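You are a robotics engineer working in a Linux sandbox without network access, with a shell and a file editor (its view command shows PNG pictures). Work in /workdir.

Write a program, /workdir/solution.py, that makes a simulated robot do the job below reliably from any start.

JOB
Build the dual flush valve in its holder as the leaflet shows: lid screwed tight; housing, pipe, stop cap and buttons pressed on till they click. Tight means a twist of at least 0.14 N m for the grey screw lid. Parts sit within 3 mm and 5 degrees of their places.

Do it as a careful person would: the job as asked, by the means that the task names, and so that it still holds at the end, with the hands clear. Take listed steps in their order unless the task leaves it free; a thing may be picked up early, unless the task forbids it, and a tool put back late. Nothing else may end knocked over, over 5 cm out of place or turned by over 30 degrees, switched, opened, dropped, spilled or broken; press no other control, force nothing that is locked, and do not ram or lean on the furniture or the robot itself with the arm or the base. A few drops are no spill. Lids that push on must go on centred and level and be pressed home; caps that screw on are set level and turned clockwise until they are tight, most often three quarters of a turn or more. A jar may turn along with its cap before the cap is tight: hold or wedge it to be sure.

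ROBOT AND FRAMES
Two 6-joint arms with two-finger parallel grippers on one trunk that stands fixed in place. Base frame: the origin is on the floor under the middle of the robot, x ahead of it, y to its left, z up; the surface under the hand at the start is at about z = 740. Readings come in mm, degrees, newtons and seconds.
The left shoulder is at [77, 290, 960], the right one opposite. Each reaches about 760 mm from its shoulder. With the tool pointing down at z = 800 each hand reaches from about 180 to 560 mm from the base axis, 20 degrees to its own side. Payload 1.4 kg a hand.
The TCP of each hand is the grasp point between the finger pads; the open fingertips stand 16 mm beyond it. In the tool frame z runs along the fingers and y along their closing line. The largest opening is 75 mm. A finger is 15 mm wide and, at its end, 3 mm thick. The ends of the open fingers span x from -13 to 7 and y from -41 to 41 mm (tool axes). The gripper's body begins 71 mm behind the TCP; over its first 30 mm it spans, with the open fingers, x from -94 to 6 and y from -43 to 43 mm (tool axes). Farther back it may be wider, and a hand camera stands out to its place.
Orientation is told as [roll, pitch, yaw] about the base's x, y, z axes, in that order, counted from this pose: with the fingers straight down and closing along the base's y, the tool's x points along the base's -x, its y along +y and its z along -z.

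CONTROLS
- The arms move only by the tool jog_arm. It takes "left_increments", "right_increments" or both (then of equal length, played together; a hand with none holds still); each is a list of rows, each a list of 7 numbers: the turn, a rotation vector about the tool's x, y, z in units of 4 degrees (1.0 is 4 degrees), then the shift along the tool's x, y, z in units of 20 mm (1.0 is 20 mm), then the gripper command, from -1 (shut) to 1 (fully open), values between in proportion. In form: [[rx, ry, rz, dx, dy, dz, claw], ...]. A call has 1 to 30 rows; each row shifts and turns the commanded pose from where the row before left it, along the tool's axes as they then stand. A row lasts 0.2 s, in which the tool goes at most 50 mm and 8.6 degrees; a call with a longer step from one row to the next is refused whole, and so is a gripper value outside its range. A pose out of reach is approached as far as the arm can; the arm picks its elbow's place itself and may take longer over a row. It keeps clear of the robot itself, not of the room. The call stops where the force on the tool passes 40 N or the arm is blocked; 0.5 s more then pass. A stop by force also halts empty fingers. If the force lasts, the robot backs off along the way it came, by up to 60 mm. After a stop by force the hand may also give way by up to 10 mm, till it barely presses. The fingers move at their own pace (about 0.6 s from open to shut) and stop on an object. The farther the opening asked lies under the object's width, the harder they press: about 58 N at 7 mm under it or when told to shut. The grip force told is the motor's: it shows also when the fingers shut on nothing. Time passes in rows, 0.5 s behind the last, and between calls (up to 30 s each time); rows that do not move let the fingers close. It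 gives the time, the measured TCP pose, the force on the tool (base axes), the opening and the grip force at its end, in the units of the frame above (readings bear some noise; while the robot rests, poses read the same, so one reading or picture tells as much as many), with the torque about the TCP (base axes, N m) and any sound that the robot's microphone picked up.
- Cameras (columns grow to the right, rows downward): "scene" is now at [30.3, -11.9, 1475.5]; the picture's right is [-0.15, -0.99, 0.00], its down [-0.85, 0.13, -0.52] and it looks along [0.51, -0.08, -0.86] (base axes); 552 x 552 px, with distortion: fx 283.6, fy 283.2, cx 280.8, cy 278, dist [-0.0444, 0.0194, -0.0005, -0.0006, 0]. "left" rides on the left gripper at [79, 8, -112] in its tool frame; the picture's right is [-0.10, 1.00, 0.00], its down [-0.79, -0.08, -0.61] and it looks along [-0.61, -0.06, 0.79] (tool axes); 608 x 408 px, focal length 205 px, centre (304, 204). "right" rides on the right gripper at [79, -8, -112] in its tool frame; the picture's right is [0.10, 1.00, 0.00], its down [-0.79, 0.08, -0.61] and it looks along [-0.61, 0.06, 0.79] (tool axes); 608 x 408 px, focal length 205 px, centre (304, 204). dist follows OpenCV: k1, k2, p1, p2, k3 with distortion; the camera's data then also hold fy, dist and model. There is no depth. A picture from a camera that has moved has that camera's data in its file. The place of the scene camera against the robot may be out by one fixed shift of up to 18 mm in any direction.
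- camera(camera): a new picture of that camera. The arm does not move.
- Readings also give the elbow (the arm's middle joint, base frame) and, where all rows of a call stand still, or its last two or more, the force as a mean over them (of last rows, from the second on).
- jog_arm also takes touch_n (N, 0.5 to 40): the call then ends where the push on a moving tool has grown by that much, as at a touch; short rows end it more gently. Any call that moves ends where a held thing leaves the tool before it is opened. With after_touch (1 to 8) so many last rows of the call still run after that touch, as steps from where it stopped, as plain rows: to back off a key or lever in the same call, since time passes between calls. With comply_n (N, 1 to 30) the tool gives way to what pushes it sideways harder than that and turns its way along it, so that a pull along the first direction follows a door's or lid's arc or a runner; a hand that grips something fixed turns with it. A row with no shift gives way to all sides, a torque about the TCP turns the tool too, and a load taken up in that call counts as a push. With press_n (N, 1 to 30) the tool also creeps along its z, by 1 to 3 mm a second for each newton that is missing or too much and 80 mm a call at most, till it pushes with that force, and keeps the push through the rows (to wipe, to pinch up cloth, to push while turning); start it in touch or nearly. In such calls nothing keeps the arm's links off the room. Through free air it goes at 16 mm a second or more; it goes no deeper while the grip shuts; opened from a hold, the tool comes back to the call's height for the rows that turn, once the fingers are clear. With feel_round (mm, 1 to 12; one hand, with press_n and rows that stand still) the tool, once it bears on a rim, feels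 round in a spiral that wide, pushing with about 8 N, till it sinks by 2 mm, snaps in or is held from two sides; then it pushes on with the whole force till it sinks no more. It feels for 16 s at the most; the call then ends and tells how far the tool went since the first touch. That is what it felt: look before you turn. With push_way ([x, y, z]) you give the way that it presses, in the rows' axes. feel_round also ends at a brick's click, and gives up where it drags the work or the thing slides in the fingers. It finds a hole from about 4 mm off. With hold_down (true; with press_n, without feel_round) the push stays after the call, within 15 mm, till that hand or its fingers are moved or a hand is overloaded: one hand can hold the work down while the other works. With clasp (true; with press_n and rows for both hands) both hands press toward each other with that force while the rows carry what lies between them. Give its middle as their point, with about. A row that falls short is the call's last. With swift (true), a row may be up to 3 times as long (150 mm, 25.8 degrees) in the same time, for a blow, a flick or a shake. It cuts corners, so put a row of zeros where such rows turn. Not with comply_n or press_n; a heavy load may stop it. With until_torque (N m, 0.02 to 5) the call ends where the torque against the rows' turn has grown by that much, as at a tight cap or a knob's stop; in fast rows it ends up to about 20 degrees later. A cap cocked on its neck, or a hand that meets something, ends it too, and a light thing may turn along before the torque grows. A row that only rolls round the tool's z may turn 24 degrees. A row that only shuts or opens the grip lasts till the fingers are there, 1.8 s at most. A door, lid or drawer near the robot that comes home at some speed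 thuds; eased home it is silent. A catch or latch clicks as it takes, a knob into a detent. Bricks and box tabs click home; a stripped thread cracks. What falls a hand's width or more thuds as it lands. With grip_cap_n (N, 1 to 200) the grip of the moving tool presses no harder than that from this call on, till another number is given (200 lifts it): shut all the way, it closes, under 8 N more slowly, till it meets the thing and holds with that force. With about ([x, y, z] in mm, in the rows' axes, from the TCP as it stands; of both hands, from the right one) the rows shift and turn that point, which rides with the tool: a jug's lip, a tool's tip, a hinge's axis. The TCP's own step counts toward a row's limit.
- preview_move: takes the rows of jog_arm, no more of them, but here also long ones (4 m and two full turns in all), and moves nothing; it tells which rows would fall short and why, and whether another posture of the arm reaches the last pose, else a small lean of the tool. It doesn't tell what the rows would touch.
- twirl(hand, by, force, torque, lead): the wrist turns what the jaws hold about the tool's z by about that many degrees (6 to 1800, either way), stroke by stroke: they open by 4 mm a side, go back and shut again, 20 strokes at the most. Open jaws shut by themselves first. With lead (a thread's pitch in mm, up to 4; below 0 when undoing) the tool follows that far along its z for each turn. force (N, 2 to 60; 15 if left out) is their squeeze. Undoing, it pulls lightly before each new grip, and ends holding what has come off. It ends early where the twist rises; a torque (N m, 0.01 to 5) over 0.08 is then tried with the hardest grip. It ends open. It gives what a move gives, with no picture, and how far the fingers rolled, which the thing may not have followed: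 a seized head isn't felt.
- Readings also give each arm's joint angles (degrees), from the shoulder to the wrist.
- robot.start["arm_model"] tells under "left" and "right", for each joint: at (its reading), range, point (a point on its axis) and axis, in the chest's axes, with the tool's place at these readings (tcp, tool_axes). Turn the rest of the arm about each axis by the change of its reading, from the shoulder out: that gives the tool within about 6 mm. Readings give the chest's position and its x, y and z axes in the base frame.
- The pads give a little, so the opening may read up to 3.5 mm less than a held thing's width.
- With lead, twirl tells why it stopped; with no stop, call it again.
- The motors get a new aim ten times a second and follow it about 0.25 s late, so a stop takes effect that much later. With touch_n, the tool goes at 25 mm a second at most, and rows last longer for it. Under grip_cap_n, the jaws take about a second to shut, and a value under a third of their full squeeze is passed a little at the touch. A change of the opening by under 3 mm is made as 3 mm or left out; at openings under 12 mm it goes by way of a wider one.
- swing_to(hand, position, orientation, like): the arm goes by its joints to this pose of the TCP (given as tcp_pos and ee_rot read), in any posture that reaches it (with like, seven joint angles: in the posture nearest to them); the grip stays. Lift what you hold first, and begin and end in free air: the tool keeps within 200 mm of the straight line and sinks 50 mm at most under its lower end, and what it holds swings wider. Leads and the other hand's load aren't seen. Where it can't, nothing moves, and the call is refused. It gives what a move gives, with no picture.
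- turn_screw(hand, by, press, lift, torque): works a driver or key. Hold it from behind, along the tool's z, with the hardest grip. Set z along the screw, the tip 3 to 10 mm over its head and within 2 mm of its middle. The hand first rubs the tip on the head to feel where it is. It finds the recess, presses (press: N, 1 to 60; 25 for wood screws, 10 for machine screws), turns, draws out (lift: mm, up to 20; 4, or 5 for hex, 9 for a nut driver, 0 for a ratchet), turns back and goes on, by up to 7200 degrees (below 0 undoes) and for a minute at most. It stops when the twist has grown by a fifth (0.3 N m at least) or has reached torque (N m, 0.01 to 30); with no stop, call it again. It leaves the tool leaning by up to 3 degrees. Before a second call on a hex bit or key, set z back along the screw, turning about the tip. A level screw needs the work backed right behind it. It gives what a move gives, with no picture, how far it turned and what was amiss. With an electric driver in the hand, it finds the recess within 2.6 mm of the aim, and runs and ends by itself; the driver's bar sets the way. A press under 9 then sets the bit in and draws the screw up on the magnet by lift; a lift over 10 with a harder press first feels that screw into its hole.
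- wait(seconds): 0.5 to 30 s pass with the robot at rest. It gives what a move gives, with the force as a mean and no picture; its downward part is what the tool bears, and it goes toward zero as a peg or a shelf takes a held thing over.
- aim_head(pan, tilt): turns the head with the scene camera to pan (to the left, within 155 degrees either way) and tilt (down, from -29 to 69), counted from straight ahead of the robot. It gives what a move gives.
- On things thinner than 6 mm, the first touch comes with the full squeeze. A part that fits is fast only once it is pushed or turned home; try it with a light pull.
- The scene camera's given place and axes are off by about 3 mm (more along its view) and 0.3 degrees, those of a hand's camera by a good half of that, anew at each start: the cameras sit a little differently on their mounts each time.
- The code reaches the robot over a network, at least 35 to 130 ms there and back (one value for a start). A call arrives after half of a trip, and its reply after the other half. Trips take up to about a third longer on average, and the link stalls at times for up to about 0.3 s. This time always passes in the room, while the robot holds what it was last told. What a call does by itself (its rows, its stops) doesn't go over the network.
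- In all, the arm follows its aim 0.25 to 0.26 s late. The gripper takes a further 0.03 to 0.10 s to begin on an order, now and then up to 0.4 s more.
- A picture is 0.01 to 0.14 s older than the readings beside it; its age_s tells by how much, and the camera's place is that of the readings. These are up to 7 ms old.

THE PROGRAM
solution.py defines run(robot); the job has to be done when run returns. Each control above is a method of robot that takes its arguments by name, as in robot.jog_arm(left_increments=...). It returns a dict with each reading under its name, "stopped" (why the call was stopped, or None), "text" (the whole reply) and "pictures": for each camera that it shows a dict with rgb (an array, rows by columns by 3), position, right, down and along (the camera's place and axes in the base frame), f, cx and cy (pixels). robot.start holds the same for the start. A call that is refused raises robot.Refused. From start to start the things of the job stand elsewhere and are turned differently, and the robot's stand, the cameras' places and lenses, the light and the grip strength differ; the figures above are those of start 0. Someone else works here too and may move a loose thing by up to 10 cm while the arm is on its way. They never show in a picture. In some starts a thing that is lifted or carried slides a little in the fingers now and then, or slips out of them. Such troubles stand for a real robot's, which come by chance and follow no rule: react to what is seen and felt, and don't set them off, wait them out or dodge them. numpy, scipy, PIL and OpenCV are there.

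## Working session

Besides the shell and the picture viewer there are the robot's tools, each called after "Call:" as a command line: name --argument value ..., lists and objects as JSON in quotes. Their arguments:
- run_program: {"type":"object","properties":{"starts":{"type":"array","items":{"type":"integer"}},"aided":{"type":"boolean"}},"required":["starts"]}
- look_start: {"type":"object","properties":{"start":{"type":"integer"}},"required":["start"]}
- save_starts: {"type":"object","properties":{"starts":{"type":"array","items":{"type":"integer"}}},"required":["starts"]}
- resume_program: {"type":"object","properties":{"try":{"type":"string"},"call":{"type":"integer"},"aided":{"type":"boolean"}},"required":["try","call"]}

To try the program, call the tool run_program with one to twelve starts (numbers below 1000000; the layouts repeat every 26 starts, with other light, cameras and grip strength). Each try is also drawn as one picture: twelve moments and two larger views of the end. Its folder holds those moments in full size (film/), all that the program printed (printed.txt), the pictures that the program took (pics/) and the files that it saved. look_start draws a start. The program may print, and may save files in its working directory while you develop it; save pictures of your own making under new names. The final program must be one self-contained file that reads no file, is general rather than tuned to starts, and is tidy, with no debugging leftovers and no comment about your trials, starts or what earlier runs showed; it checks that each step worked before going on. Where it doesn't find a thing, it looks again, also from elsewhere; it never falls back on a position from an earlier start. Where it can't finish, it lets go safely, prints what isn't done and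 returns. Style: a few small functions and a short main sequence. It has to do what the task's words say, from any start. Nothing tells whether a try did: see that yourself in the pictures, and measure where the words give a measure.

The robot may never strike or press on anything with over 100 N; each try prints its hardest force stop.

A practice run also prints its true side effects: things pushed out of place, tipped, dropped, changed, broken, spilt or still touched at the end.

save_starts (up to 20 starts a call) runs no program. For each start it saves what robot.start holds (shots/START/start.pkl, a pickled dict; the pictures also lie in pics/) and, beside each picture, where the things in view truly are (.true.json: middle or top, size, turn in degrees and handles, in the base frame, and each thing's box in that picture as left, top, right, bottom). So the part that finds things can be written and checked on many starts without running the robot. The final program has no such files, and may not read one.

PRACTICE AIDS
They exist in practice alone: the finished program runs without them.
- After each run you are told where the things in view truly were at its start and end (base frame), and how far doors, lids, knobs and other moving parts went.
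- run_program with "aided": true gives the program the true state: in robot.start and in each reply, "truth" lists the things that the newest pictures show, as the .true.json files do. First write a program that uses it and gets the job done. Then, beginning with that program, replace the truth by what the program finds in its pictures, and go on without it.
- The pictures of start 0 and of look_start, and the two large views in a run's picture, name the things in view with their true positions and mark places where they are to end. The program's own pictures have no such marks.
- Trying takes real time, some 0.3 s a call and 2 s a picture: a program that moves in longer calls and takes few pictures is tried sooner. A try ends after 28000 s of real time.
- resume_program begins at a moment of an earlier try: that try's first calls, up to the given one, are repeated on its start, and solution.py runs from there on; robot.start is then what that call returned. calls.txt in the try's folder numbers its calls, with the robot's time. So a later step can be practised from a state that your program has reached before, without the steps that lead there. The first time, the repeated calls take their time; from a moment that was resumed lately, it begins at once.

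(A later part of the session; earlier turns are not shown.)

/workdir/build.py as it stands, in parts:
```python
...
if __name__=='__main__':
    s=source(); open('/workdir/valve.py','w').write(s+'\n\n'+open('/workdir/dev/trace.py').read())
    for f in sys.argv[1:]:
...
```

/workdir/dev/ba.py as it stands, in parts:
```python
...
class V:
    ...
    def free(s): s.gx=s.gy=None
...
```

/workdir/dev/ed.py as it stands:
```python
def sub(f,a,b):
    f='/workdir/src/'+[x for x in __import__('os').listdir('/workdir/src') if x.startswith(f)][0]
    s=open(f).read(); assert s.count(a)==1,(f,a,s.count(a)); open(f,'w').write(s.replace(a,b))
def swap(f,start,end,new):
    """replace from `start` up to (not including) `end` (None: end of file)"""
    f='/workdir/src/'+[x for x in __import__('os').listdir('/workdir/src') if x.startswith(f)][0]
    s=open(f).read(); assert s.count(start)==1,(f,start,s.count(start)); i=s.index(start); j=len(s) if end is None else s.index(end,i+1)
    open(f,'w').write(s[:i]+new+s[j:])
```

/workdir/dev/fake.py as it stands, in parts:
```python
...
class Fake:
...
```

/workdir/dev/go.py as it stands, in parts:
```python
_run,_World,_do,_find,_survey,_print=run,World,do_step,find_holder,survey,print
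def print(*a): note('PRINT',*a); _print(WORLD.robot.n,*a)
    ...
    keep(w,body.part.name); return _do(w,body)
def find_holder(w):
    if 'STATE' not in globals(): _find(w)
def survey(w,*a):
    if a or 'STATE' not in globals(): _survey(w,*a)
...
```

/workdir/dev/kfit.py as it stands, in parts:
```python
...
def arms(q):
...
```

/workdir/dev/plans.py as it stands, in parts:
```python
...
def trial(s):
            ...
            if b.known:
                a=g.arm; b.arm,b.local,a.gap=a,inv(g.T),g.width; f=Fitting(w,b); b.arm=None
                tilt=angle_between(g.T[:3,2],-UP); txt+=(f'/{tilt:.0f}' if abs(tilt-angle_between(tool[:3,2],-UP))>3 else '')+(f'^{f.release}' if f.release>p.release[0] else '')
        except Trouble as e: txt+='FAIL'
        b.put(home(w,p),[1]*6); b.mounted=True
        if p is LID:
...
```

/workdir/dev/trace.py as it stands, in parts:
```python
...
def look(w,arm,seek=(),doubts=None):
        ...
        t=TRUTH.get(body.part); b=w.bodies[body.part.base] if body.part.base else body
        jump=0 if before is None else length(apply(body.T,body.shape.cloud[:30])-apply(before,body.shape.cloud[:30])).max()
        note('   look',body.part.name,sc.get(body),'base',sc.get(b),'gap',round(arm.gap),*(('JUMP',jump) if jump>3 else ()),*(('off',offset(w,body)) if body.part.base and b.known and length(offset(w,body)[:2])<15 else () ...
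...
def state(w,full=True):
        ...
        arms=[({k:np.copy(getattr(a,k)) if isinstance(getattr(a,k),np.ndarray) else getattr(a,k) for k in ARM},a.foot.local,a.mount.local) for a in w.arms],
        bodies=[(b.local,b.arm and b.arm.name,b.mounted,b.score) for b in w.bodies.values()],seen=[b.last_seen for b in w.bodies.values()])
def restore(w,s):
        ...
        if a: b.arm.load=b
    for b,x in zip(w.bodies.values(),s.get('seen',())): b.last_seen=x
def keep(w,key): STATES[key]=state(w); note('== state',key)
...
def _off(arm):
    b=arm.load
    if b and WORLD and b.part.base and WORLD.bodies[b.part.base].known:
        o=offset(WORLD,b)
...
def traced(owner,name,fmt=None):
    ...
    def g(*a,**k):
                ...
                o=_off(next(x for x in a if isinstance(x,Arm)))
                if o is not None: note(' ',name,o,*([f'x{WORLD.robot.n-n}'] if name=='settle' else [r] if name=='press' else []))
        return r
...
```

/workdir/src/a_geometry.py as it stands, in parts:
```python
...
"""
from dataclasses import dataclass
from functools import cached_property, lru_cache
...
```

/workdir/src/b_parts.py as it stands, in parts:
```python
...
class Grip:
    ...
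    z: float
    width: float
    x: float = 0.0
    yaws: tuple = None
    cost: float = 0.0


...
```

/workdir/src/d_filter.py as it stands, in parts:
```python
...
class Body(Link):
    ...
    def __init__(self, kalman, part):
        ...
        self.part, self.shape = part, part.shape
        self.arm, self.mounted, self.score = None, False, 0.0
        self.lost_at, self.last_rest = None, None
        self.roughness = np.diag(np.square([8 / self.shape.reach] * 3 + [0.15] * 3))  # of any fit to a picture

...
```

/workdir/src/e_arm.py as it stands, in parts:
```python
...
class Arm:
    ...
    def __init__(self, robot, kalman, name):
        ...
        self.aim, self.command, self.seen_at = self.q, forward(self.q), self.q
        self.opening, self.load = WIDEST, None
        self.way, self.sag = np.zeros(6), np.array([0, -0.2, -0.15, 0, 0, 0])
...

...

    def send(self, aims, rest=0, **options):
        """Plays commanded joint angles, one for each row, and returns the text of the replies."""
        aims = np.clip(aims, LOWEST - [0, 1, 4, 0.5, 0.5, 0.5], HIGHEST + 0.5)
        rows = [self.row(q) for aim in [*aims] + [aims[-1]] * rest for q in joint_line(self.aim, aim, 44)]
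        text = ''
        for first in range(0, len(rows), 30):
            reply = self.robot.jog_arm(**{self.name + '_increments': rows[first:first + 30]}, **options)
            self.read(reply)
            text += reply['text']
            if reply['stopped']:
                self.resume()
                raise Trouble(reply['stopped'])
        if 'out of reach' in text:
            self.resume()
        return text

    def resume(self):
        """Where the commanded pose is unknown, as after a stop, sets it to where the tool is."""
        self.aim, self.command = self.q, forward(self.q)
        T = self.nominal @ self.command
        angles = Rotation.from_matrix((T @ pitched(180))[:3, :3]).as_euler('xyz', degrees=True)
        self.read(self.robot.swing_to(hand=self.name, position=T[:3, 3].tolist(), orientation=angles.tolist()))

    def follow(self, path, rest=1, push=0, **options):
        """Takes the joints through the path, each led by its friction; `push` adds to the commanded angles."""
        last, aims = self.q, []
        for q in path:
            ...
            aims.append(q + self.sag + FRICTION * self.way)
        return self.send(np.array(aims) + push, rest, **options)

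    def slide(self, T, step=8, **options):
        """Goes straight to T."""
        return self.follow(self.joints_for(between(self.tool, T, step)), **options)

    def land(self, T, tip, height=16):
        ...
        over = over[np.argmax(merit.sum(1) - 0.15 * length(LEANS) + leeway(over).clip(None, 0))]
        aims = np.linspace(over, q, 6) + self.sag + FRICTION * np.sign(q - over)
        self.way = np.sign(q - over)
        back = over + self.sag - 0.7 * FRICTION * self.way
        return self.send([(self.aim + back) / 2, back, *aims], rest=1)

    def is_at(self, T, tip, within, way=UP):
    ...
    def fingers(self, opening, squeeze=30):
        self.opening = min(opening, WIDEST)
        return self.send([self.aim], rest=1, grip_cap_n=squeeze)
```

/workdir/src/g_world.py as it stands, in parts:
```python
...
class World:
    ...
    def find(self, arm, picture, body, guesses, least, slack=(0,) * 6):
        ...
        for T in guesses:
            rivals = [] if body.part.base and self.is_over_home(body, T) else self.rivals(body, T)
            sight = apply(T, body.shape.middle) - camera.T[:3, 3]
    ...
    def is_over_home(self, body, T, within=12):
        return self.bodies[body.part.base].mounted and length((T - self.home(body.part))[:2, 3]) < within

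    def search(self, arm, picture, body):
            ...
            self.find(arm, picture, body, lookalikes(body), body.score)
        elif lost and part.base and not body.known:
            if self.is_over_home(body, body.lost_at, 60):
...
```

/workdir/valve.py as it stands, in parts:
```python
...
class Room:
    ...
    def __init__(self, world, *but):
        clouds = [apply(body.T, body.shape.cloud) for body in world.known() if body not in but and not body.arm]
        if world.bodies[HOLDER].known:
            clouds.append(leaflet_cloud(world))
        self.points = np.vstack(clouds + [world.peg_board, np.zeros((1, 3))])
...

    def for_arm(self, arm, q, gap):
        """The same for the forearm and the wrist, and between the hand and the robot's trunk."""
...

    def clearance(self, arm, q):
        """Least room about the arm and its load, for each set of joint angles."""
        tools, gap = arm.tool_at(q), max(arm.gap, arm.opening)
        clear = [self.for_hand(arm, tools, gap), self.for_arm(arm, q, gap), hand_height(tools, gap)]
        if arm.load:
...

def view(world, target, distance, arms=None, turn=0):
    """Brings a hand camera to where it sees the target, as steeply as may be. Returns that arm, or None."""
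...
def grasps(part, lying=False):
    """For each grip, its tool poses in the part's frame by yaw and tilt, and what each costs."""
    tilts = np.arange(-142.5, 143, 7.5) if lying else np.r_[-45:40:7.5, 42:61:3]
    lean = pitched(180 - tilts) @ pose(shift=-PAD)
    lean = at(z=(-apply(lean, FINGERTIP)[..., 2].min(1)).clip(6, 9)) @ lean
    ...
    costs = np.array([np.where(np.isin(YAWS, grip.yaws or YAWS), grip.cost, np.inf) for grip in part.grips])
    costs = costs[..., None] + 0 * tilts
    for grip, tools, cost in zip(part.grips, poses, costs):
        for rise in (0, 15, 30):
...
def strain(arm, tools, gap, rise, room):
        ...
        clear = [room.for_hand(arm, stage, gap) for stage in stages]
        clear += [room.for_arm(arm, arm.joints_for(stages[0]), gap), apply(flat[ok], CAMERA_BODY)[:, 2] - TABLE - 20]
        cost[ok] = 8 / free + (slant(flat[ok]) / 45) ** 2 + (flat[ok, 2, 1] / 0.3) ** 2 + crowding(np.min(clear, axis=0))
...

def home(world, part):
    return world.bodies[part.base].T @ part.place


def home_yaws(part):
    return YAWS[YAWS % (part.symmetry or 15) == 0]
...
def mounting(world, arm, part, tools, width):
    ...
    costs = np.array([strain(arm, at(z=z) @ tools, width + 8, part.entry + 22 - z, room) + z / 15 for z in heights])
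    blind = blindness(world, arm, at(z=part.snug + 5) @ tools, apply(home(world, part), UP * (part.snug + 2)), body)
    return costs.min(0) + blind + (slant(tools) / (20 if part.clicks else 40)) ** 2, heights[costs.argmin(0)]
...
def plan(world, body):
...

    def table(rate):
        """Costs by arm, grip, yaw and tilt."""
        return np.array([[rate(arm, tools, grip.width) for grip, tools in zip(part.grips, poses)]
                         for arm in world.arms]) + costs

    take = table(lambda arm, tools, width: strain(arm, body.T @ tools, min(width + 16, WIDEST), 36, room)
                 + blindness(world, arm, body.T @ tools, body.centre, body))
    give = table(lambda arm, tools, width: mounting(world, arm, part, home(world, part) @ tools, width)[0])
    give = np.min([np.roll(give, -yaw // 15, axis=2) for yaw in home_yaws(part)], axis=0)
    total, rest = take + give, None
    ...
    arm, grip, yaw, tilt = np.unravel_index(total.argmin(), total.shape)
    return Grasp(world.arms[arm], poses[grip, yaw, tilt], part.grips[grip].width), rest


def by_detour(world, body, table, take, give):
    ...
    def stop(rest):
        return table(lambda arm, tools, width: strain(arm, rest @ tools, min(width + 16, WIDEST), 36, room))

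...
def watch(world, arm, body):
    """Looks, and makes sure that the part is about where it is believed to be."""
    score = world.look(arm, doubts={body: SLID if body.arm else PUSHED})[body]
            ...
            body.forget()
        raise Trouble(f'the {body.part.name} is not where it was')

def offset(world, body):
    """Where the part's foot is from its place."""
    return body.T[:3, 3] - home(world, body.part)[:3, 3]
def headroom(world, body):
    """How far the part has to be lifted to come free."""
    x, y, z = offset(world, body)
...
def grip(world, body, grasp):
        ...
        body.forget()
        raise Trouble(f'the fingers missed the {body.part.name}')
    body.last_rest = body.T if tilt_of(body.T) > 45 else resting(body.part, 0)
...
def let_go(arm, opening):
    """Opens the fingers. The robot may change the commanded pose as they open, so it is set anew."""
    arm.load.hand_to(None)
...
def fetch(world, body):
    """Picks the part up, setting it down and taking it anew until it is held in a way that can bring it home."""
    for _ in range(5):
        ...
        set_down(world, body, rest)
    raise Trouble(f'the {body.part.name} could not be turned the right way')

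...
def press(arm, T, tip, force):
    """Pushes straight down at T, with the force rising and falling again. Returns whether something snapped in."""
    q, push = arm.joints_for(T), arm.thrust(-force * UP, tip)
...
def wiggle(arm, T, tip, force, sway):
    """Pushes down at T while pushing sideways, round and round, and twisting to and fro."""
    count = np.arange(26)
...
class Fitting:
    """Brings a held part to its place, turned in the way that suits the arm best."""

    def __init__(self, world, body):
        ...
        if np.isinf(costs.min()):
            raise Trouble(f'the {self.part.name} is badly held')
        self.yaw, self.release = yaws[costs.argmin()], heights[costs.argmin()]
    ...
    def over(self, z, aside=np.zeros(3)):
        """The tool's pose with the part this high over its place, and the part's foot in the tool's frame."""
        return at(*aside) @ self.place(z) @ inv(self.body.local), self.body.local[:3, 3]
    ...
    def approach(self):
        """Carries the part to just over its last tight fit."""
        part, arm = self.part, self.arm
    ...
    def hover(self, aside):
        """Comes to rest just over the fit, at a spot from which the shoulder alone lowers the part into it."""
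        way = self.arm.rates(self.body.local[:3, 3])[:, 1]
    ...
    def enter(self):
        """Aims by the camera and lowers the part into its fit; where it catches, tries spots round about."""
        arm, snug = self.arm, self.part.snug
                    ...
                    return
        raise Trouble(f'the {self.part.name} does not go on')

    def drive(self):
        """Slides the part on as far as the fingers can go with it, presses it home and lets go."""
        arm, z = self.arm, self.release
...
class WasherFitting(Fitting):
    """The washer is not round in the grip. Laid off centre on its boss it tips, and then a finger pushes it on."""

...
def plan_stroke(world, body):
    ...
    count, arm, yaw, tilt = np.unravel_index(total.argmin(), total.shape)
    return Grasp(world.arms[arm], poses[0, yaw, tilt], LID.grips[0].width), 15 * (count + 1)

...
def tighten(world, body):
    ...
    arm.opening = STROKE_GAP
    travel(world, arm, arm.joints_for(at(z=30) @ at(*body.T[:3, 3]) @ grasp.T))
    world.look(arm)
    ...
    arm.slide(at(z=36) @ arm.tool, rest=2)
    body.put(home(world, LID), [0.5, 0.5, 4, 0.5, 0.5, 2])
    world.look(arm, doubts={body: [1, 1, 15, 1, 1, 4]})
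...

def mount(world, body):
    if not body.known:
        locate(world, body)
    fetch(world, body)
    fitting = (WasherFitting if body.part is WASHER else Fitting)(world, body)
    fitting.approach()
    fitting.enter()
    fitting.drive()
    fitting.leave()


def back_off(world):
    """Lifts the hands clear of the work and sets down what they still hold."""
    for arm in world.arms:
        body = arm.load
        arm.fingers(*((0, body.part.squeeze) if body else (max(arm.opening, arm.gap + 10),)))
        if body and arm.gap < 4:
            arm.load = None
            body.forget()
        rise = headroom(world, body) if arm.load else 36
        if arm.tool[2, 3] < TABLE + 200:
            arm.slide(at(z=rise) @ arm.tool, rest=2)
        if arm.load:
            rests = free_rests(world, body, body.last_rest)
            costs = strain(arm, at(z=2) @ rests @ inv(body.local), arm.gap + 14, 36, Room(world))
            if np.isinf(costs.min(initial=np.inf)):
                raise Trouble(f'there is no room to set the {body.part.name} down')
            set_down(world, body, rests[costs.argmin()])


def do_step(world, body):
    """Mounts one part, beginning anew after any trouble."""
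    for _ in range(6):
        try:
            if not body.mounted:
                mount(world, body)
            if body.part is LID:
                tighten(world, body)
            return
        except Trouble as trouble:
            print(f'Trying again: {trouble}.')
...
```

```bash
cd /workdir && PYTHONPATH=dev python - <<'E'
from ed import *
sub('a','from dataclasses import','from contextlib import suppress\nfrom dataclasses import')
sub('g','''        return self.bodies[body.part.base].mounted and length((T - self.home(body.part))[:2, 3]) < within
''','''        ready = body.part.base is HOLDER or body.part.base and self.bodies[body.part.base].mounted
        return ready and length((T - self.home(body.part))[:2, 3]) < within
''')
sub('g',"rivals = [] if body.part.base and self.is_over_home(body, T) else","rivals = [] if self.is_over_home(body, T) else")
sub('g',"elif lost and part.base and not body.known:","elif lost and not body.known:")
sub('d',"self.arm, self.mounted, self.score = None, False, 0.0\n        self.lost_at","self.arm, self.mounted, self.clicked, self.score = None, False, False, 0.0\n        self.lost_at")
# arm
sub('e',"self.opening, self.load = WIDEST, None","self.opening, self.load, self.load_gap = WIDEST, None, 0")
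swap('e','    def send(self','    def follow(','''    def send(self, aims, rest=0, **options):
        """Plays commanded joint angles, one for each row."""
        aims = np.clip(aims, LOWEST - [0, 1, 4, 0.5, 0.5, 0.5], HIGHEST + 0.5)
        rows = [self.row(q) for aim in [*aims] + [aims[-1]] * rest for q in joint_line(self.aim, aim, 44)]
        text = ''
        for first in range(0, len(rows), 30):
            reply = self.robot.jog_arm(**{self.name + '_increments': rows[first:first + 30]}, **options)
            self.read(reply)
            text += reply['text']
            if self.load and self.load.part.clicks and ('snap' in text or 'click' in text):
                self.load.clicked = True
            if reply['stopped']:
                self.resume()
                raise Trouble(reply['stopped'])
        if 'out of reach' in text:
            self.resume()

    def resume(self):
        """Where the commanded pose is unknown, as after a stop, sets it to where the tool is."""
        self.aim, self.command = self.q, forward(self.q)
        T = self.nominal @ self.command
        angles = Rotation.from_matrix((T @ pitched(180))[:3, :3]).as_euler('xyz', degrees=True)
        with suppress(self.robot.Refused):
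            self.read(self.robot.swing_to(hand=self.name, position=T[:3, 3].tolist(), orientation=angles.tolist()))

''')
sub('e',"        return self.send(np.array(aims) + push, rest, **options)","        self.send(np.array(aims) + push, rest, **options)")
sub('e',"        return self.follow(self.joints_for(between(","        self.follow(self.joints_for(between(")
sub('e',"        return self.send([self.aim], rest=1, grip_cap_n=squeeze)","        self.send([self.aim], rest=1, grip_cap_n=squeeze)")
sub('e','''        aims = np.linspace(over, q, 6) + self.sag + FRICTION * np.sign(q - over)
        self.way = np.sign(q - over)
        back = over + self.sag - 0.7 * FRICTION * self.way
        return self.send([(self.aim + back) / 2, back, *aims], rest=1)
''','''        back = np.linspace(self.q, over, 3) + 0.7 * FRICTION * np.sign(over - self.q)
        self.way = np.sign(q - over)
        self.send(np.vstack([back, np.linspace(over, q, 6) + FRICTION * self.way]) + self.sag, rest=1)
''')
# paths
sub('h','''        if world.bodies[HOLDER].known:
            clouds.append''','''        clouds += [apply(body.lost_at, body.shape.cloud) for body in world.bodies.values()
                   if not body.known and body.lost_at is not None]
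        if world.bodies[HOLDER].known:
            clouds.append''')
swap('h','    def for_arm(','    def clearance(','''    def for_arm(self, arm, q):
        """The same for the forearm and the wrist, and between the hand and the robot's trunk."""
        _, _, elbow, wrist, knuckle, _, tool = joint_frames(q)
        line = np.linspace(elbow[:, :3, 3], wrist[:, :3, 3], 5, axis=1)
        spots = apply(arm.foot.local, np.concatenate([line, apply(knuckle, np.array([(0.0, 0, 0), (65, 0, 0)]))], 1))
        trunk = trunk_distance(apply(arm.nominal @ tool, hand_corners(WIDEST)))
        return np.minimum(self.nearest(spots).min(1) - 45, trunk.min(1))

''')
sub('h',"self.for_arm(arm, q, gap), hand_height","self.for_arm(arm, q), hand_height")
sub('i',"room.for_arm(arm, arm.joints_for(stages[0]), gap), apply(flat[ok], CAMERA_BODY)[:, 2] - TABLE - 20]","room.for_arm(arm, arm.joints_for(stage)) for stage in (stages[0], stages[-1])]\n        clear += [apply(flat[ok], CAMERA_BODY)[:, 2] - TABLE - 20]")
swap('h','def view(',None,'''def view(world, target, distance, turn):
    """Brings a hand camera to where it sees the target, as steeply as may be. Returns that arm, or None."""
    grids = np.meshgrid(np.arange(-90, 91, 15), np.arange(-10, 51, 5), (1, 1.2, 1.4), (-0.25, 0.05))
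    offset, tilt, far, aside = (grid.ravel() for grid in grids)
    cost = np.abs(tilt + 8) + 70 * far + 0.3 * np.abs(offset - turn) + 50 * aside
    back = distance * far[:, None] * unit(stack(aside, 0, 1))
    room, choices = Room(world), []
    for arm in world.arms:
        tools = at(*target, TABLE, heading(target - arm.foot.local[:2, 3]) + offset) @ pitched(180 - tilt)
        q = arm.joints_for(tools @ pose(shift=-arm.mount.local[:3, 3] - back))
        choices += [(cost[i] + 0.1 * abs(q[i, 0]), arm, q[i]) for i in np.flatnonzero(leeway(q) > 4)]
    for _, arm, q in sorted(choices, key=lambda choice: choice[0]):
        if room.clearance(arm, q[None])[0] > 24:
            with suppress(Trouble):
                travel(world, arm, q)
                return arm
            break
    return None


def look_at(world, target, turn=0):
    """Searches about a spot on the table for all parts that are not yet surely found."""
    arm = view(world, target, 285, turn)
    if arm:
        world.look(arm, [body for body in world.bodies.values() if body.score < 0.9 and not body.mounted])


def find_holder(world):
    holder = world.bodies[HOLDER]
    for arm in world.arms:
        world.look(arm, [holder])
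    for turn in (0, 50, -50):
        for y in (0, -200, 200, -100, 100, -300, 300):
            arm = holder.score < (FOUND if turn else 0.8) and view(world, np.array([440.0, y]), 300, turn)
            if arm:
                world.look(arm, [holder])
    if not holder.known:
        raise Trouble('the holder was not found')


def bench_spots(world, across):
    return apply(bench(world), np.array([(x, y, 0.0) for x in across for y in (-130, 70)]))[:, :2]


def locate(world, *bodies):
    """Looks for parts until all are known: where they were lost, then all over the table from other sides."""
    views = [(body.lost_at[:2, 3], turn) for body in bodies if body.lost_at is not None for turn in (0, 60, -60)]
    views += [(spot, turn) for turn in (45, -45) for spot in bench_spots(world, (0, 200, 400, -200, -400))]
    for spot, turn in views:
        if not all(body.known for body in bodies):
            look_at(world, spot, turn)
    return all(body.known for body in bodies)


def survey(world):
    """Finds the holder, the parts and the peg board that two of them lie on."""
    find_holder(world)
    for spot in bench_spots(world, (290, 100, -100, -290)):
        look_at(world, spot)
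    locate(world, *world.bodies.values())
    washer, pipe = world.bodies[WASHER], world.bodies[PIPE]
    if washer.known and pipe.known:
        world.peg_board = apply(at(*washer.centre[:2], TABLE, heading(pipe.centre - washer.centre)), PEG_BOARD.cloud)
''')
# plans
sub('i','''    width: float


def crowding''','''    width: float
    rise: float    # how far over it the fingers clear the part


def crowding''')
sub('i','''    costs = costs[..., None] + 0 * tilts
''','''    off_axis = angle_between(apply(poses, CAMERA_BODY) - part.shape.middle, UP)
    costs = costs[..., None] + (part.symmetry < 360) * part.shape.high[2] / 20 * np.exp(-(off_axis / 18) ** 2)
''')
sub('i','''tool poses in the part's frame by yaw and tilt, and what each costs."""''','''tool poses in the part's frame by yaw and tilt, and what each costs.

    A camera that looks along the axis of a round part can't tell how the part leans."""''')
sub('i','''def home(world, part):
    return world.bodies[part.base].T @ part.place


''','''def rise_over(part, T, grip):
    return max(36, apply(T, part.shape.cloud)[:, 2].max() - apply(T, np.array([grip.x, 0, grip.z]))[2] + 14)


''')
sub('i',"apply(home(world, part), UP","apply(world.home(part), UP")
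swap('i','    def table(rate):','    give = np.min(','''    def table(rate):
        """Costs by arm, grip, yaw and tilt."""
        return np.array([[rate(arm, tools, grip) for grip, tools in zip(part.grips, poses)]
                         for arm in world.arms]) + costs

    take = table(lambda arm, tools, grip: taking(room, arm, part, body.T, tools, grip)
                 + blindness(world, arm, body.T @ tools, body.centre, body))
    give = table(lambda arm, tools, grip: mounting(world, arm, part, world.home(part) @ tools, grip.width)[0])
''')
sub('i','''    return Grasp(world.arms[arm], poses[grip, yaw, tilt], part.grips[grip].width), rest
''','''    T, grip = poses[grip, yaw, tilt], part.grips[grip]
    return Grasp(world.arms[arm], T, grip.width, rise_over(part, body.T, grip)), rest
''')
sub('i',"table(lambda arm, tools, width: strain(arm, rest @ tools, min(width + 16, WIDEST), 36, room))","table(lambda arm, tools, grip: taking(room, arm, body.part, rest, tools, grip))")
sub('i','def home_yaws(part):','''def taking(room, arm, part, T, tools, grip):
    """The cost of taking the part at T with each of these tool poses, given in its own frame."""
    return strain(arm, T @ tools, min(grip.width + 16, WIDEST), rise_over(part, T, grip), room)


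def home_yaws(part):''')
E
cat > src/j_handling.py <<'E'
# ---------------------------------------------------------------- picking up and setting down

def watch(world, arm, body):
    """Looks, and makes sure that the part is about where it is believed to be."""
    score = world.look(arm, doubts={body: SLID if body.arm else PUSHED})[body]
    if score is not None and score < (0.3 if body.arm else SEEN):
        if not body.arm:
            body.forget()
        raise Trouble(f'the {body.part.name} is not where it was')


def offset(world, body):
    """Where the part's foot is from its place."""
    return body.T[:3, 3] - world.home(body.part)[:3, 3]


def is_in(world, body):
    """Whether the part has entered its last tight fit."""
    part = body.part
    deep = offset(world, body)[2] < max(part.snug - 3.3, part.release[0] + 1.9)
    return body.clicked or deep and world.is_over_home(body, body.T, 4.5 if part.base is LID else 9)


def headroom(world, body):
    """How far the part has to be lifted to come free."""
    return max(36, body.part.entry + 16 - offset(world, body)[2]) if world.is_over_home(body, body.T) else 36


def reach_for(world, body, grasp):
    """Comes down on the part from above, correcting the aim by the hand's camera."""
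    arm = grasp.arm

    def aim(z):
        before = body.T
        watch(world, arm, body)
        moved = twist(inv(before @ grasp.T) @ body.T @ grasp.T)
        if length(moved[:3]) > 15 or length(moved[3:]) > 25:
            raise Trouble(f'the {body.part.name} lies differently')
        return at(z=z) @ body.T @ grasp.T

    arm.opening = min(grasp.width + 16, WIDEST)
    travel(world, arm, arm.joints_for(at(z=grasp.rise) @ body.T @ grasp.T))
    body.loosen([0.1, 0.1, 2, 1.5, 1.5, 0.1])
    T = aim(0)
    arm.follow(arm.joints_for(at(z=np.linspace(grasp.rise, 34, int(grasp.rise / 12))) @ T), rest=0)
    arm.settle(at(z=18) @ T, PAD, (2.5, 3))
    arm.settle(aim(0), PAD, (1.5, 1))
    T = aim(0)
    if not arm.is_at(T, PAD, (3, 2)):
        arm.settle(T, PAD, (1.5, 1))


def grip(world, body, grasp):
    arm = grasp.arm
    reach_for(world, body, grasp)
    arm.fingers(0, body.part.squeeze)
    if not (-12 if body.part is WASHER else -5) < arm.gap - grasp.width < 2.5:
        arm.fingers(grasp.width + 16)
        arm.resume()
        body.forget()
        raise Trouble(f'the fingers missed the {body.part.name}')
    body.last_rest = body.T
    body.hand_to(arm)
    arm.load, arm.load_gap = body, arm.gap
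    body.loosen([2, 1, 3, 0.25, 3, 0.25])
    pads = at(*apply(grasp.T, PAD), heading(grasp.T[:3, 1]) - 90)
    world.kalman.expect(body.own() @ Frame(pads, 0), inv(grasp.T) @ pads, [0.6, 99, 99, 99, 0.4, 99])


def lift(world, body):
    body.arm.slide(at(z=headroom(world, body)) @ body.arm.tool, rest=2)
    body.loosen([0.7, 1, 0.7, 0.1, 0.1, 0.7])
    watch(world, body.arm, body)


def carry(world, body, T):
    travel(world, body.arm, body.arm.joints_for(T @ inv(body.local)))
    body.loosen([0.5, 1, 0.5, 0.1, 0.1, 1.2])


def let_go(arm, opening):
    """Opens the fingers. The robot may change the commanded pose as they open, so it is set anew."""
    arm.load.hand_to(None)
    arm.load = None
    arm.fingers(opening)
    arm.resume()


def set_down(world, body, rest):
    arm, held = body.arm, body.local
    carry(world, body, at(z=36) @ rest)
    world.look(arm, doubts={body: SLID})
    if length(twist(inv(held) @ body.local)[:2]) > 12:
        raise Trouble(f'the {body.part.name} has turned in the fingers')
    tip = apply(body.local, body.shape.middle)
    arm.settle(at(z=6) @ rest @ inv(body.local), tip, (3, 2))
    arm.land(at(z=-2.5) @ rest @ inv(body.local), tip)
    let_go(arm, arm.gap + 14)
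    body.put(at(*(body.centre - apply(rest, body.shape.middle))[:2]) @ rest, [0.3, 0.3, 3, 2, 2, 0.4])
    arm.slide(at(z=36) @ arm.tool, rest=2)


def fetch(world, body):
    """Picks the part up, setting it down and taking it anew until it is held in a way that can bring it home."""
    for _ in range(5):
        grasp, rest = plan(world, body)
        grip(world, body, grasp)
        if is_in(world, body):
            return
        lift(world, body)
        if rest is None:
            return
        set_down(world, body, rest)
    raise Trouble(f'the {body.part.name} could not be turned the right way')


def put_aside(world, body):
    """Sets a held part down on the table, upright or else as it lay."""
    arm, ways = body.arm, [resting(body.part, 0)] + [body.last_rest] * (tilt_of(body.last_rest) > 75)
    rests = np.vstack([free_rests(world, body, T) for T in ways])
    costs = strain(arm, at(z=2) @ rests @ inv(body.local), arm.gap + 14, 36, Room(world)) + tilt_of(rests) / 30
    if np.isinf(costs.min(initial=np.inf)):
        raise Trouble(f'there is no room to set the {body.part.name} down')
    set_down(world, body, rests[costs.argmin()])


def back_off(world):
    """Lifts the hands clear of the work and sets down what they still hold. A part that is in its fit stays there."""
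    for arm in world.arms:
        body = arm.load
        arm.fingers(*((0, body.part.squeeze) if body else (max(arm.opening, arm.gap + 10),)))
        lost = body and abs(arm.gap - arm.load_gap) > 4
        if lost or body and is_in(world, body):
            let_go(arm, arm.load_gap + 10)
        if lost:
            body.forget()
        if arm.tool[2, 3] < TABLE + 200:
            arm.slide(at(z=headroom(world, body) if arm.load else 36) @ arm.tool, rest=2)
        if arm.load:
            put_aside(world, body)


# ---------------------------------------------------------------- fitting a part

HOVER = 2.5
SEARCH = [(0, 0), (0, 0), (0.8, 0), (-0.8, 0), (0, 0.7), (0, -0.7), (1.6, 0), (-1.6, 0)]  # aims across the fingers


def press(arm, T, tip, force):
    """Pushes straight down at T, with the force rising and falling again."""
    q, push = arm.joints_for(T), arm.thrust(-force * UP, tip)
    rising = np.r_[np.linspace(0, 1, int(force / 2.5) + 2), 1, 1][:, None]
    falling = np.linspace(0.7, 0, len(rising) // 3 + 1)[:, None]
    arm.follow([q] * len(rising), push=rising * push)
    arm.send(q + arm.sag + falling * (arm.aim - q - arm.sag), rest=1)


def wiggle(arm, T, tip, force, sway):
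    """Pushes down at T while pushing sideways, round and round, and twisting to and fro."""
    count = np.arange(26)
    swell = np.interp(count, [0, 18, 23, 25], [0.2, 1, 1, 0])
    forces = stack(sway * swell * np.cos(count), sway * swell * np.sin(count), -force * np.minimum(count / 3, 1))
    path = turned(T, 3 * swell * np.sin(0.7 * count), apply(T, tip))
    arm.follow(arm.joints_for(path), push=arm.thrust(forces, tip))


def nearest_yaw(world, body):
    """Of the ways in which the part may be turned at its place, the nearest to how it is turned now."""
    yaws = home_yaws(body.part)
    return yaws[np.argmax((world.home(body.part) @ at(yaw=yaws))[:, :3, 0] @ body.T[:3, 0])]


def sits(world, body):
    """Whether the part has clicked, or else is seen at its place: the lid on its thread, the washer flat on its boss."""
    part, (x, y, z) = body.part, offset(world, body)
    if part.clicks or not is_in(world, body):
        return body.clicked
    if part is WASHER:
        return z + 22 * RAD * tilt_of(inv(world.home(part)) @ body.T) < 2
    return np.hypot(x, y) < 3 and z < 2.7 + part.release[0]


class Fitting:
    """Brings a held part to its place, turned in the way that suits the arm best."""

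    def __init__(self, world, body):
        self.world, self.body, self.part, self.arm = world, body, body.part, body.arm
        self.choose(np.array([nearest_yaw(world, body)]) if is_in(world, body) else home_yaws(self.part))

    def choose(self, yaws):
        tools = self.world.home(self.part) @ at(yaw=yaws) @ inv(self.body.local)
        costs, heights = mounting(self.world, self.arm, self.part, tools, self.arm.gap)
        if np.isinf(costs.min()):
            raise Trouble(f'the {self.part.name} is badly held')
        self.yaw, self.release = yaws[costs.argmin()], heights[costs.argmin()]

    def place(self, z):
        return at(z=z) @ self.world.home(self.part) @ at(yaw=self.yaw)

    def over(self, z, aside=np.zeros(3)):
        """The tool's pose with the part this high over its place, and the part's foot in the tool's frame."""
        return at(*aside) @ self.place(z) @ inv(self.body.local), self.body.local[:3, 3]

    def watch(self):
        held = self.body.local
        watch(self.world, self.arm, self.body)
        if length(twist(inv(held) @ self.body.local)[:2]) > 6:
            self.choose(np.array([self.yaw]))

    def approach(self):
        """Carries the part to just over its last tight fit."""
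        part, arm = self.part, self.arm
        carry(self.world, self.body, self.place(part.entry + 22))
        if part is not SEAT:
            self.world.bodies[part.base].loosen([0.3, 0.3, 3 if part.base is LID else 0.7, 0.2, 0.2, 0.1])
        self.watch()
        if part.entry > part.snug:
            arm.settle(*self.over(part.entry + 6), (2, 3))
            self.watch()
            arm.slide(self.over(part.snug + 16)[0], 5)
        arm.settle(*self.over(part.snug + 7), (2, 2))
        self.watch()

    def hover(self, aside):
        """Comes to rest just over the fit, at a spot from which the shoulder alone lowers the part into it."""
        way = self.arm.rates(self.body.local[:3, 3])[:, 1]
        way = way / way[2]
        for slack in (0.4, 0.5, 0.6):
            self.arm.settle(*self.over(self.part.snug, aside + HOVER * way), (0.3, 1.2), way)
            self.watch()
            if self.arm.is_at(*self.over(self.part.snug, aside + HOVER * way), (slack, 2), way):
                break

    def has_entered(self):
        self.world.look(self.arm, doubts={self.body: SLID})
        return is_in(self.world, self.body)

    def enter(self):
        """Aims by the camera and lowers the part into its fit; where it catches, tries spots round about."""
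        arm, snug = self.arm, self.part.snug
        for attempt, (x, y) in enumerate(SEARCH):
            self.hover(arm.pads[:3, :2] @ (x, y))
            arm.dip(self.body.local[:3, 3], offset(self.world, self.body)[2] - snug + 6.5)
            arm.slide(self.over(snug - 9)[0], 3)
            if self.has_entered():
                return
            if attempt % 2:
                wiggle(arm, *self.over(snug - 3), 2, 1.5)
                if self.has_entered():
                    return
        raise Trouble(f'the {self.part.name} does not go on')

    def drive(self):
        """Slides the part on as far as the fingers can go with it, presses it home and lets go."""
        arm, z = self.arm, self.release
        arm.slide(self.over(z - 1)[0], 4)
        if offset(self.world, self.body)[2] > z + (4 if self.part.clicks else 2.5):
            wiggle(arm, *self.over(z), 3, 2)
        if self.part.clicks:
            for force in (26, 32, 36):
                if not self.body.clicked:
                    press(arm, *self.over(0), force)
        elif z == self.part.release[0]:
            press(arm, *self.over(z), 5)
        let_go(arm, arm.gap + 10)

    def leave(self):
        """Backs off, and looks at the part from near and from farther away."""
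        world, body, arm = self.world, self.body, self.arm
        body.put(self.place(self.release * (self.part is LID)), [2.5, 2.5, 2, 0.7, 0.7, 2])
        near = world.look(arm, doubts={body: STUCK})[body]
        arm.slide(at(z=self.part.entry + 22 - self.release) @ arm.tool, rest=2)
        far = world.look(arm, doubts={body: STUCK})[body]
        if not body.clicked and max((score for score in (near, far) if score is not None), default=1) < SEEN:
            body.forget()
            raise Trouble(f'the {self.part.name} is not seen at its place')


class WasherFitting(Fitting):
    """The washer is not round in the grip. Laid off centre on its boss it tips, and then a finger pushes it on."""

    def enter(self):
        self.arm.settle(*self.over(self.release, 3 * self.arm.pads[:3, 1]), (0.7, 0.8))

    def drive(self):
        arm = self.arm
        T, tip = self.over(0, -1.5 * arm.pads[:3, 1])
        T = at(z=self.place(1.6)[2, 3] - apply(T, FINGERTIP)[:, 2].min()) @ T
        let_go(arm, 62)
        arm.settle(T, tip, (0.7, 0.5))
        arm.fingers(43, 2)
        arm.fingers(56)
        arm.resume()
E
PYTHONPATH=dev python - <<'E'
from ed import *
sub('k',"LID.grips[0].width), 15 * (count + 1)","LID.grips[0].width, 30), 15 * (count + 1)")
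sub('k',"at(z=30) @ at(*body.T[:3, 3]) @ grasp.T","at(z=grasp.rise) @ at(*body.T[:3, 3]) @ grasp.T")
sub('k',"body.put(home(world, LID)","body.put(world.home(LID)")
swap('k','def mount(',None,'''def mount(world, body):
    part = body.part
    if not sits(world, body):
        fetch(world, body)
        fitting = (WasherFitting if part is WASHER else Fitting)(world, body)
        if not is_in(world, body):
            fitting.approach()
            fitting.enter()
        fitting.drive()
        fitting.leave()
    if not sits(world, body):
        raise Trouble(f'the {part.name} does not ' + ('click' if part.clicks else 'sit right'))
    place = at(z=part.release[0] * (part is LID)) @ part.place @ at(yaw=nearest_yaw(world, body))
    world.kalman.expect(world.bodies[part.base].frame().inverse() @ body.frame(), place, [0.4, 0.4, 99, 0.4, 0.4, 0.3])
    body.mounted = True


def do_step(world, body):
    """Mounts one part, beginning anew after any trouble."""
    for attempt in range(9):
        try:
            if attempt:
                back_off(world)
            if not locate(world, body):
                break
            if not body.mounted:
                mount(world, body)
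            if body.part is LID:
                tighten(world, body)
            return
        except Trouble as trouble:
            print(f'Trying again: {trouble}.')
    raise Trouble(f'the {body.part.name} ' + ('could not be mounted' if body.known else 'was not found'))


def run(robot):
    world, to_do = World(robot), list(STEPS)
    try:
        survey(world)
        while to_do:
            do_step(world, world.bodies[to_do[0]])
            to_do.pop(0)
    except (Trouble, robot.Refused) as trouble:
        print(f'Stopped: {trouble}.')
        with suppress(Trouble, robot.Refused):
            back_off(world)
    for arm in world.arms:
        with suppress(Trouble, robot.Refused):
            park(world, arm)
    print('Not done: ' + ', '.join(part.name for part in to_do) if to_do else 'The valve is built.')
''')
E
sed -i 's/b.last_seen=x/b.lost_at=x if x is None or np.ndim(x)==2 else at(*x)/; s/b.last_seen for/b.lost_at for/' dev/trace.py
python - <<'E'
s=open('/workdir/dev/trace.py').read()
s=s.replace("_run,_World,_do,_find,_survey,_print=run,World,do_step,find_holder,survey,print","_run,_World,_do,_survey,_print=run,World,do_step,survey,print")
s=s.replace("def find_holder(w):\n    if 'STATE' not in globals(): _find(w)\n","")
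s=s.replace("[r] if name=='press'","[next(x for x in a if isinstance(x,Arm)).load.clicked] if name=='press'")
s=s.replace("jump=0 if before is None else length(apply(body.T,body.shape.cloud[:30])-apply(before,body.shape.cloud[:30])).max()","ends=np.array([[0,0,0],[0,0,body.shape.high[2]]]) if body.part.symmetry==0 else body.shape.cloud[:30]; jump=0 if before is None else length(apply(body.T,ends)-apply(before,ends)).max()")
s=s.replace("if b and WORLD and b.part.base","if b and WORLD and b.known and b.part.base")
open('/workdir/dev/trace.py','w').write(s)
s=open('/workdir/dev/plans.py').read()
s=s.replace("home(w,p)","w.home(p)").replace("b.arm,b.local,a.gap=a,inv(g.T),g.width; f=Fitting(w,b); b.arm=None","pick=a.joints_for(at(z=g.rise)@b.T@g.T); a.opening=a.gap=min(75,g.width+16); a.q=np.array([50.*a.side,-5,98,72,0,0]); route(w,a,pick); a.q=a.joints_for(at(z=36)@b.T@g.T); b.arm,b.local,a.gap,a.opening,a.load=a,inv(g.T),g.width,0,b; f=Fitting(w,b); route(w,a,a.joints_for(f.over(p.entry+22)[0])); b.arm=a.load=None")
s=s.replace("txt+='FAIL'\n        b.put","txt+='FAIL '+str(e); [setattr(a,'load',None) for a in w.arms]\n        b.put")
open('/workdir/dev/plans.py','w').write(s)
E
python build.py && (python dev/plans.py 0 1 2 3 4 5 6 7 8 9 10 11 12 > /tmp/p1.txt 2>&1 & python dev/plans.py 13 14 15 16 17 18 19 20 21 22 23 24 25 > /tmp/p2.txt 2>&1; wait); cat /tmp/p1.txt /tmp/p2.txt
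```

```text
0 seat:l15 wash:r0 tube:r15 blue:r15 weig:r7^10 hous:l45 gree:l38 cap:r15 pipe:r7 lid:r7(r7,105) smal:l30 larg:l30 30
1 seat:l15 wash:r0 tube:r0 blue:r23 weig:r15^10 hous:l38=>l45 gree:l38 cap:r15 pipe:r7 lid:l15(r7,90) smal:l38>r7 larg:l23>r7 44
2 seat:r23 wash:r0 tube:r7 blue:r0 weig:r0^10 hous:r30>r15 gree:r15 cap:r0 pipe:r7 lid:r38(r0,90) smal:r7 larg:r7 23
3 seat:l7 wash:r0 tube:r15 blue:r7 weig:r7^10 hous:l8=>l45 gree:l15 cap:l0 pipe:r15 lid:l23(l23,60) smal:l15 larg:l23 43
4 seat:l0 wash:r0 tube:r23 blue:l15 weig:r0^10 hous:l33>l15 gree:r15^20 cap:r15 pipe:r7 lid:r7(r7,90) smal:l23>r7 larg:l0>l7 31
5 seat:l42>r7 wash:r0 tube:r15 blue:r15 weig:r30^10 hous:l15=>l30>r15 gree:r51 cap:r15 pipe:r15 lid:r7(r7,90) smal:r15 larg:r15 31
6 seat:l23 wash:r7 tube:l23 blue:r15 weig:r23^10 hous:l0=>l45 gree:r15^20 cap:r15 pipe:r15 lid:r15(r23,60) smal:r15 larg:l30>r15 30
7 seat:l0 wash:r7 tube:r23 blue:r23 weig:l7^10 hous:l37/52 gree:l38 cap:l0 pipe:r15 lid:l15(l7,90) smal:l15 larg:l7 21
8 seat:r0 wash:r0 tube:r30 blue:r30 weig:r7^10 hous:l58=>r40/52 gree:r0 cap:r23 pipe:r23 lid:l51(r7,75) smal:r7 larg:r0 29
9 seat:r15 wash:r0 tube:r15 blue:r7 weig:r7^10 hous:l45 gree:r7 cap:r7 pipe:r7 lid:r7(r7,90) smal:l7>r7 larg:l23>r0 32
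10 seat:l30 wash:r30 tube:r23 blue:r30 weig:l23^10 hous:l0=>l45 gree:l51 cap:l7 pipe:r38 lid:l38>l23(l51,75) smal:l30 larg:l38 25
11 seat:r30 wash:r0 tube:l42 blue:r7 weig:r38^10 hous:l23=>l45 gree:r15^20 cap:r7 pipe:r7 lid:r7(r7,90) smal:l30>r7 larg:r15>r7 41
12 seat:r7 wash:r0 tube:r38 blue:r30 weig:r0^10 hous:l30=>l37>r15 gree:r7 cap:r7 pipe:r15 lid:r7(r7,105) smal:r7>r15 larg:r0 23
13 seat:l30 wash:r0 tube:r40/60 blue:r23 weig:r30^10 hous:l30/60 gree:l38 cap:r23 pipe:r15 lid:l30(l51,60) smal:l7>r23 larg: 20
14 seat:r7 wash:r0 tube:r7 blue:r15 weig:r7^10 hous:r30>r15 gree:r7 cap:r42 pipe:r15 lid:r7(r7,90) smal:r23>r7 larg:r51>r0 25
15 seat:r7 wash:r0 tube:r7 blue:r15 weig:r0^10 hous:r40/52 gree:r7 cap:r7 pipe:r7 lid:l42(r7,90) smal:r15 larg:r51>r7 24
16 seat:l38>r7 wash:r23 tube:r15 blue:r30 weig:r7^10 hous:l8=>l45 gree:r30^40 cap:r15 pipe:r15 lid:r7(r7,90) smal:r30 larg:l48>r15 32
17 seat:r7 wash:r7 tube:l16=>r36/60 blue:r15 weig:r7^10 hous:r45 gree:r0>r7 cap: pipe:r7 lid:l23(r15,90) smal:l23 larg:r15>r7 37
18 seat:l15 wash:r30 tube:r7 blue:r7 weig:r7^10 hous:l45 gree:r15^20 cap:r15 pipe:r23 lid:l42>r7(r7,90) smal:l38>r7 larg:r23 24
19 seat:l30 wash:r0 tube:r7 blue:r7 weig:r7^10 hous:r45 gree:r0 cap: pipe:r15 lid:r0(r0,105) smal:r7 larg:r7 16
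20 seat:l15 wash:r0 tube:r23 blue:r15 weig:r7^10 hous:l45 gree:r15^20 cap:l0 pipe:r7 lid:l30(r7,105) smal:l0>r15 larg:r15 23
21 seat:r7 wash:r30 tube:r23 blue:r0 weig:r7^10 hous:l15=>r37/52 gree:r0 cap:r7 pipe:r38 lid:r30(r7,75) smal:r0>r7 larg:l38>r0 32
22 seat:l38 wash:r0 tube:r15 blue:r30 weig:r15^10 hous:l30>r23 gree:r30^40 cap:r15 pipe:r15 lid:r15(r30,60) smal:l0>r15 larg:r30 26
23 seat:l0 wash:l0 tube:l7 blue:r38 weig:l15^10 hous:l8=>l45 gree:l38 cap:l0 pipe:r30 lid:l48FAIL there is no clear way for the arm(l7,75) smal:l7 larg:l48 44
24 seat:l7>r0 wash:r0 tube:r30 blue:r15 weig:r7^10 hous:l30>r23 gree:r23^40 cap:r23 pipe:r23 lid:r38(r15,60) smal:r0>r15 larg:r48>r7>r15 31
25 seat:l0 wash:r0 tube:r23 blue:r7 weig:r7^10 hous:l30>l15 gree:l38 cap:l0 pipe:r7 lid:l15(r7,90) smal:l15 larg:l7 28
```

```bash
cd /workdir && cat > /tmp/d23.py <<'E'
import sys; sys.path.insert(0,'/workdir/dev'); from plans import *
w=setup(23)
for p in STEPS[:9]: w.bodies[p].put(w.home(p),[1]*6); w.bodies[p].mounted=True
b=w.bodies[LID]; g,rest=plan(w,b); a=g.arm; print(b.T[:3,3],w.bodies[HOLDER].T[:3,3])
pick=a.joints_for(at(z=g.rise)@b.T@g.T); a.opening=a.gap=73; a.q=np.array([50.*a.side,-5,98,72,0,0]); room=Room(w)
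def show(q): t=a.tool_at(q[None]); print(q,t[0,:3,3],room.for_hand(a,t,73),room.for_arm(a,q[None]),hand_height(t,73))
for q in raised(pick): show(q)
print(len(route(w,a,pick)))
a.q=pick; b.arm,b.local,a.gap,a.opening,a.load=a,inv(g.T),g.width,0,b; f=Fitting(w,b); goal=a.joints_for(f.over(32)[0])
for q in raised(goal): show(q)
E
python /tmp/d23.py
```

```text
[665. 379. 740.] [431. 155. 740.]
[ 13.3  58.8  69.1  10.6 -26.8 -27. ] [657.  382.6 794.1] [13.] [55.] [40.]
[ 13.3  51.8  69.1  10.6 -26.8 -27. ] [672.5 386.2 866. ] [6.5] [55.] [110.]
[ 13.3  43.8  69.1  10.6 -26.8 -27. ] [679.6 387.9 949.8] [20.7] [55.] [179.5]
[ 13.3  33.8  69.1  10.6 -26.8 -27. ] [ 672.4  386.2 1054.7] [25.] [55.] [261.1]
[ 13.3  20.8  69.1  10.6 -26.8 -27. ] [ 636.8  377.8 1186.3] [25.] [55.] [364.9]
[ 13.3  44.4  78.1  10.6 -26.8 -27. ] [643.2 379.3 880.6] [25.] [55.] [125.1]
[ 13.3  30.   87.1  10.6 -26.8 -27. ] [614.8 372.6 957.7] [25.] [55.] [197.4]
[ 13.3  10.8  99.1  10.6 -26.8 -27. ] [ 559.6  359.5 1040.9] [25.] [55.] [263.5]
19
[  -6.5   32.9   80.2   76.2  -47.3 -102.5] [433.3 163.5 924.1] [25.] [55.] [170.]
[  -6.5   25.9   80.2   76.2  -47.3 -102.5] [434.9 163.3 969. ] [25.] [55.] [210.2]
[  -6.5   17.9   80.2   76.2  -47.3 -102.5] [ 430.1  163.8 1020.1] [25.] [55.] [256.2]
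[  -6.5    7.9   80.2   76.2  -47.3 -102.5] [ 414.3  165.7 1082.3] [25.] [55.] [312.7]
[  -6.5   -5.1   80.2   76.2  -47.3 -102.5] [ 378.1  169.8 1157.2] [25.] [55.] [381.6]
[  -6.5   18.5   89.2   76.2  -47.3 -102.5] [397.1 167.6 974.8] [25.] [55.] [217.1]
[  -6.5    4.1   98.2   76.2  -47.3 -102.5] [ 353.6  172.6 1012. ] [25.] [55.] [250.7]
[  -6.5  -15.1  110.2   76.2  -47.3 -102.5] [ 290.7  179.8 1038.7] [25.] [55.] [273.]
```

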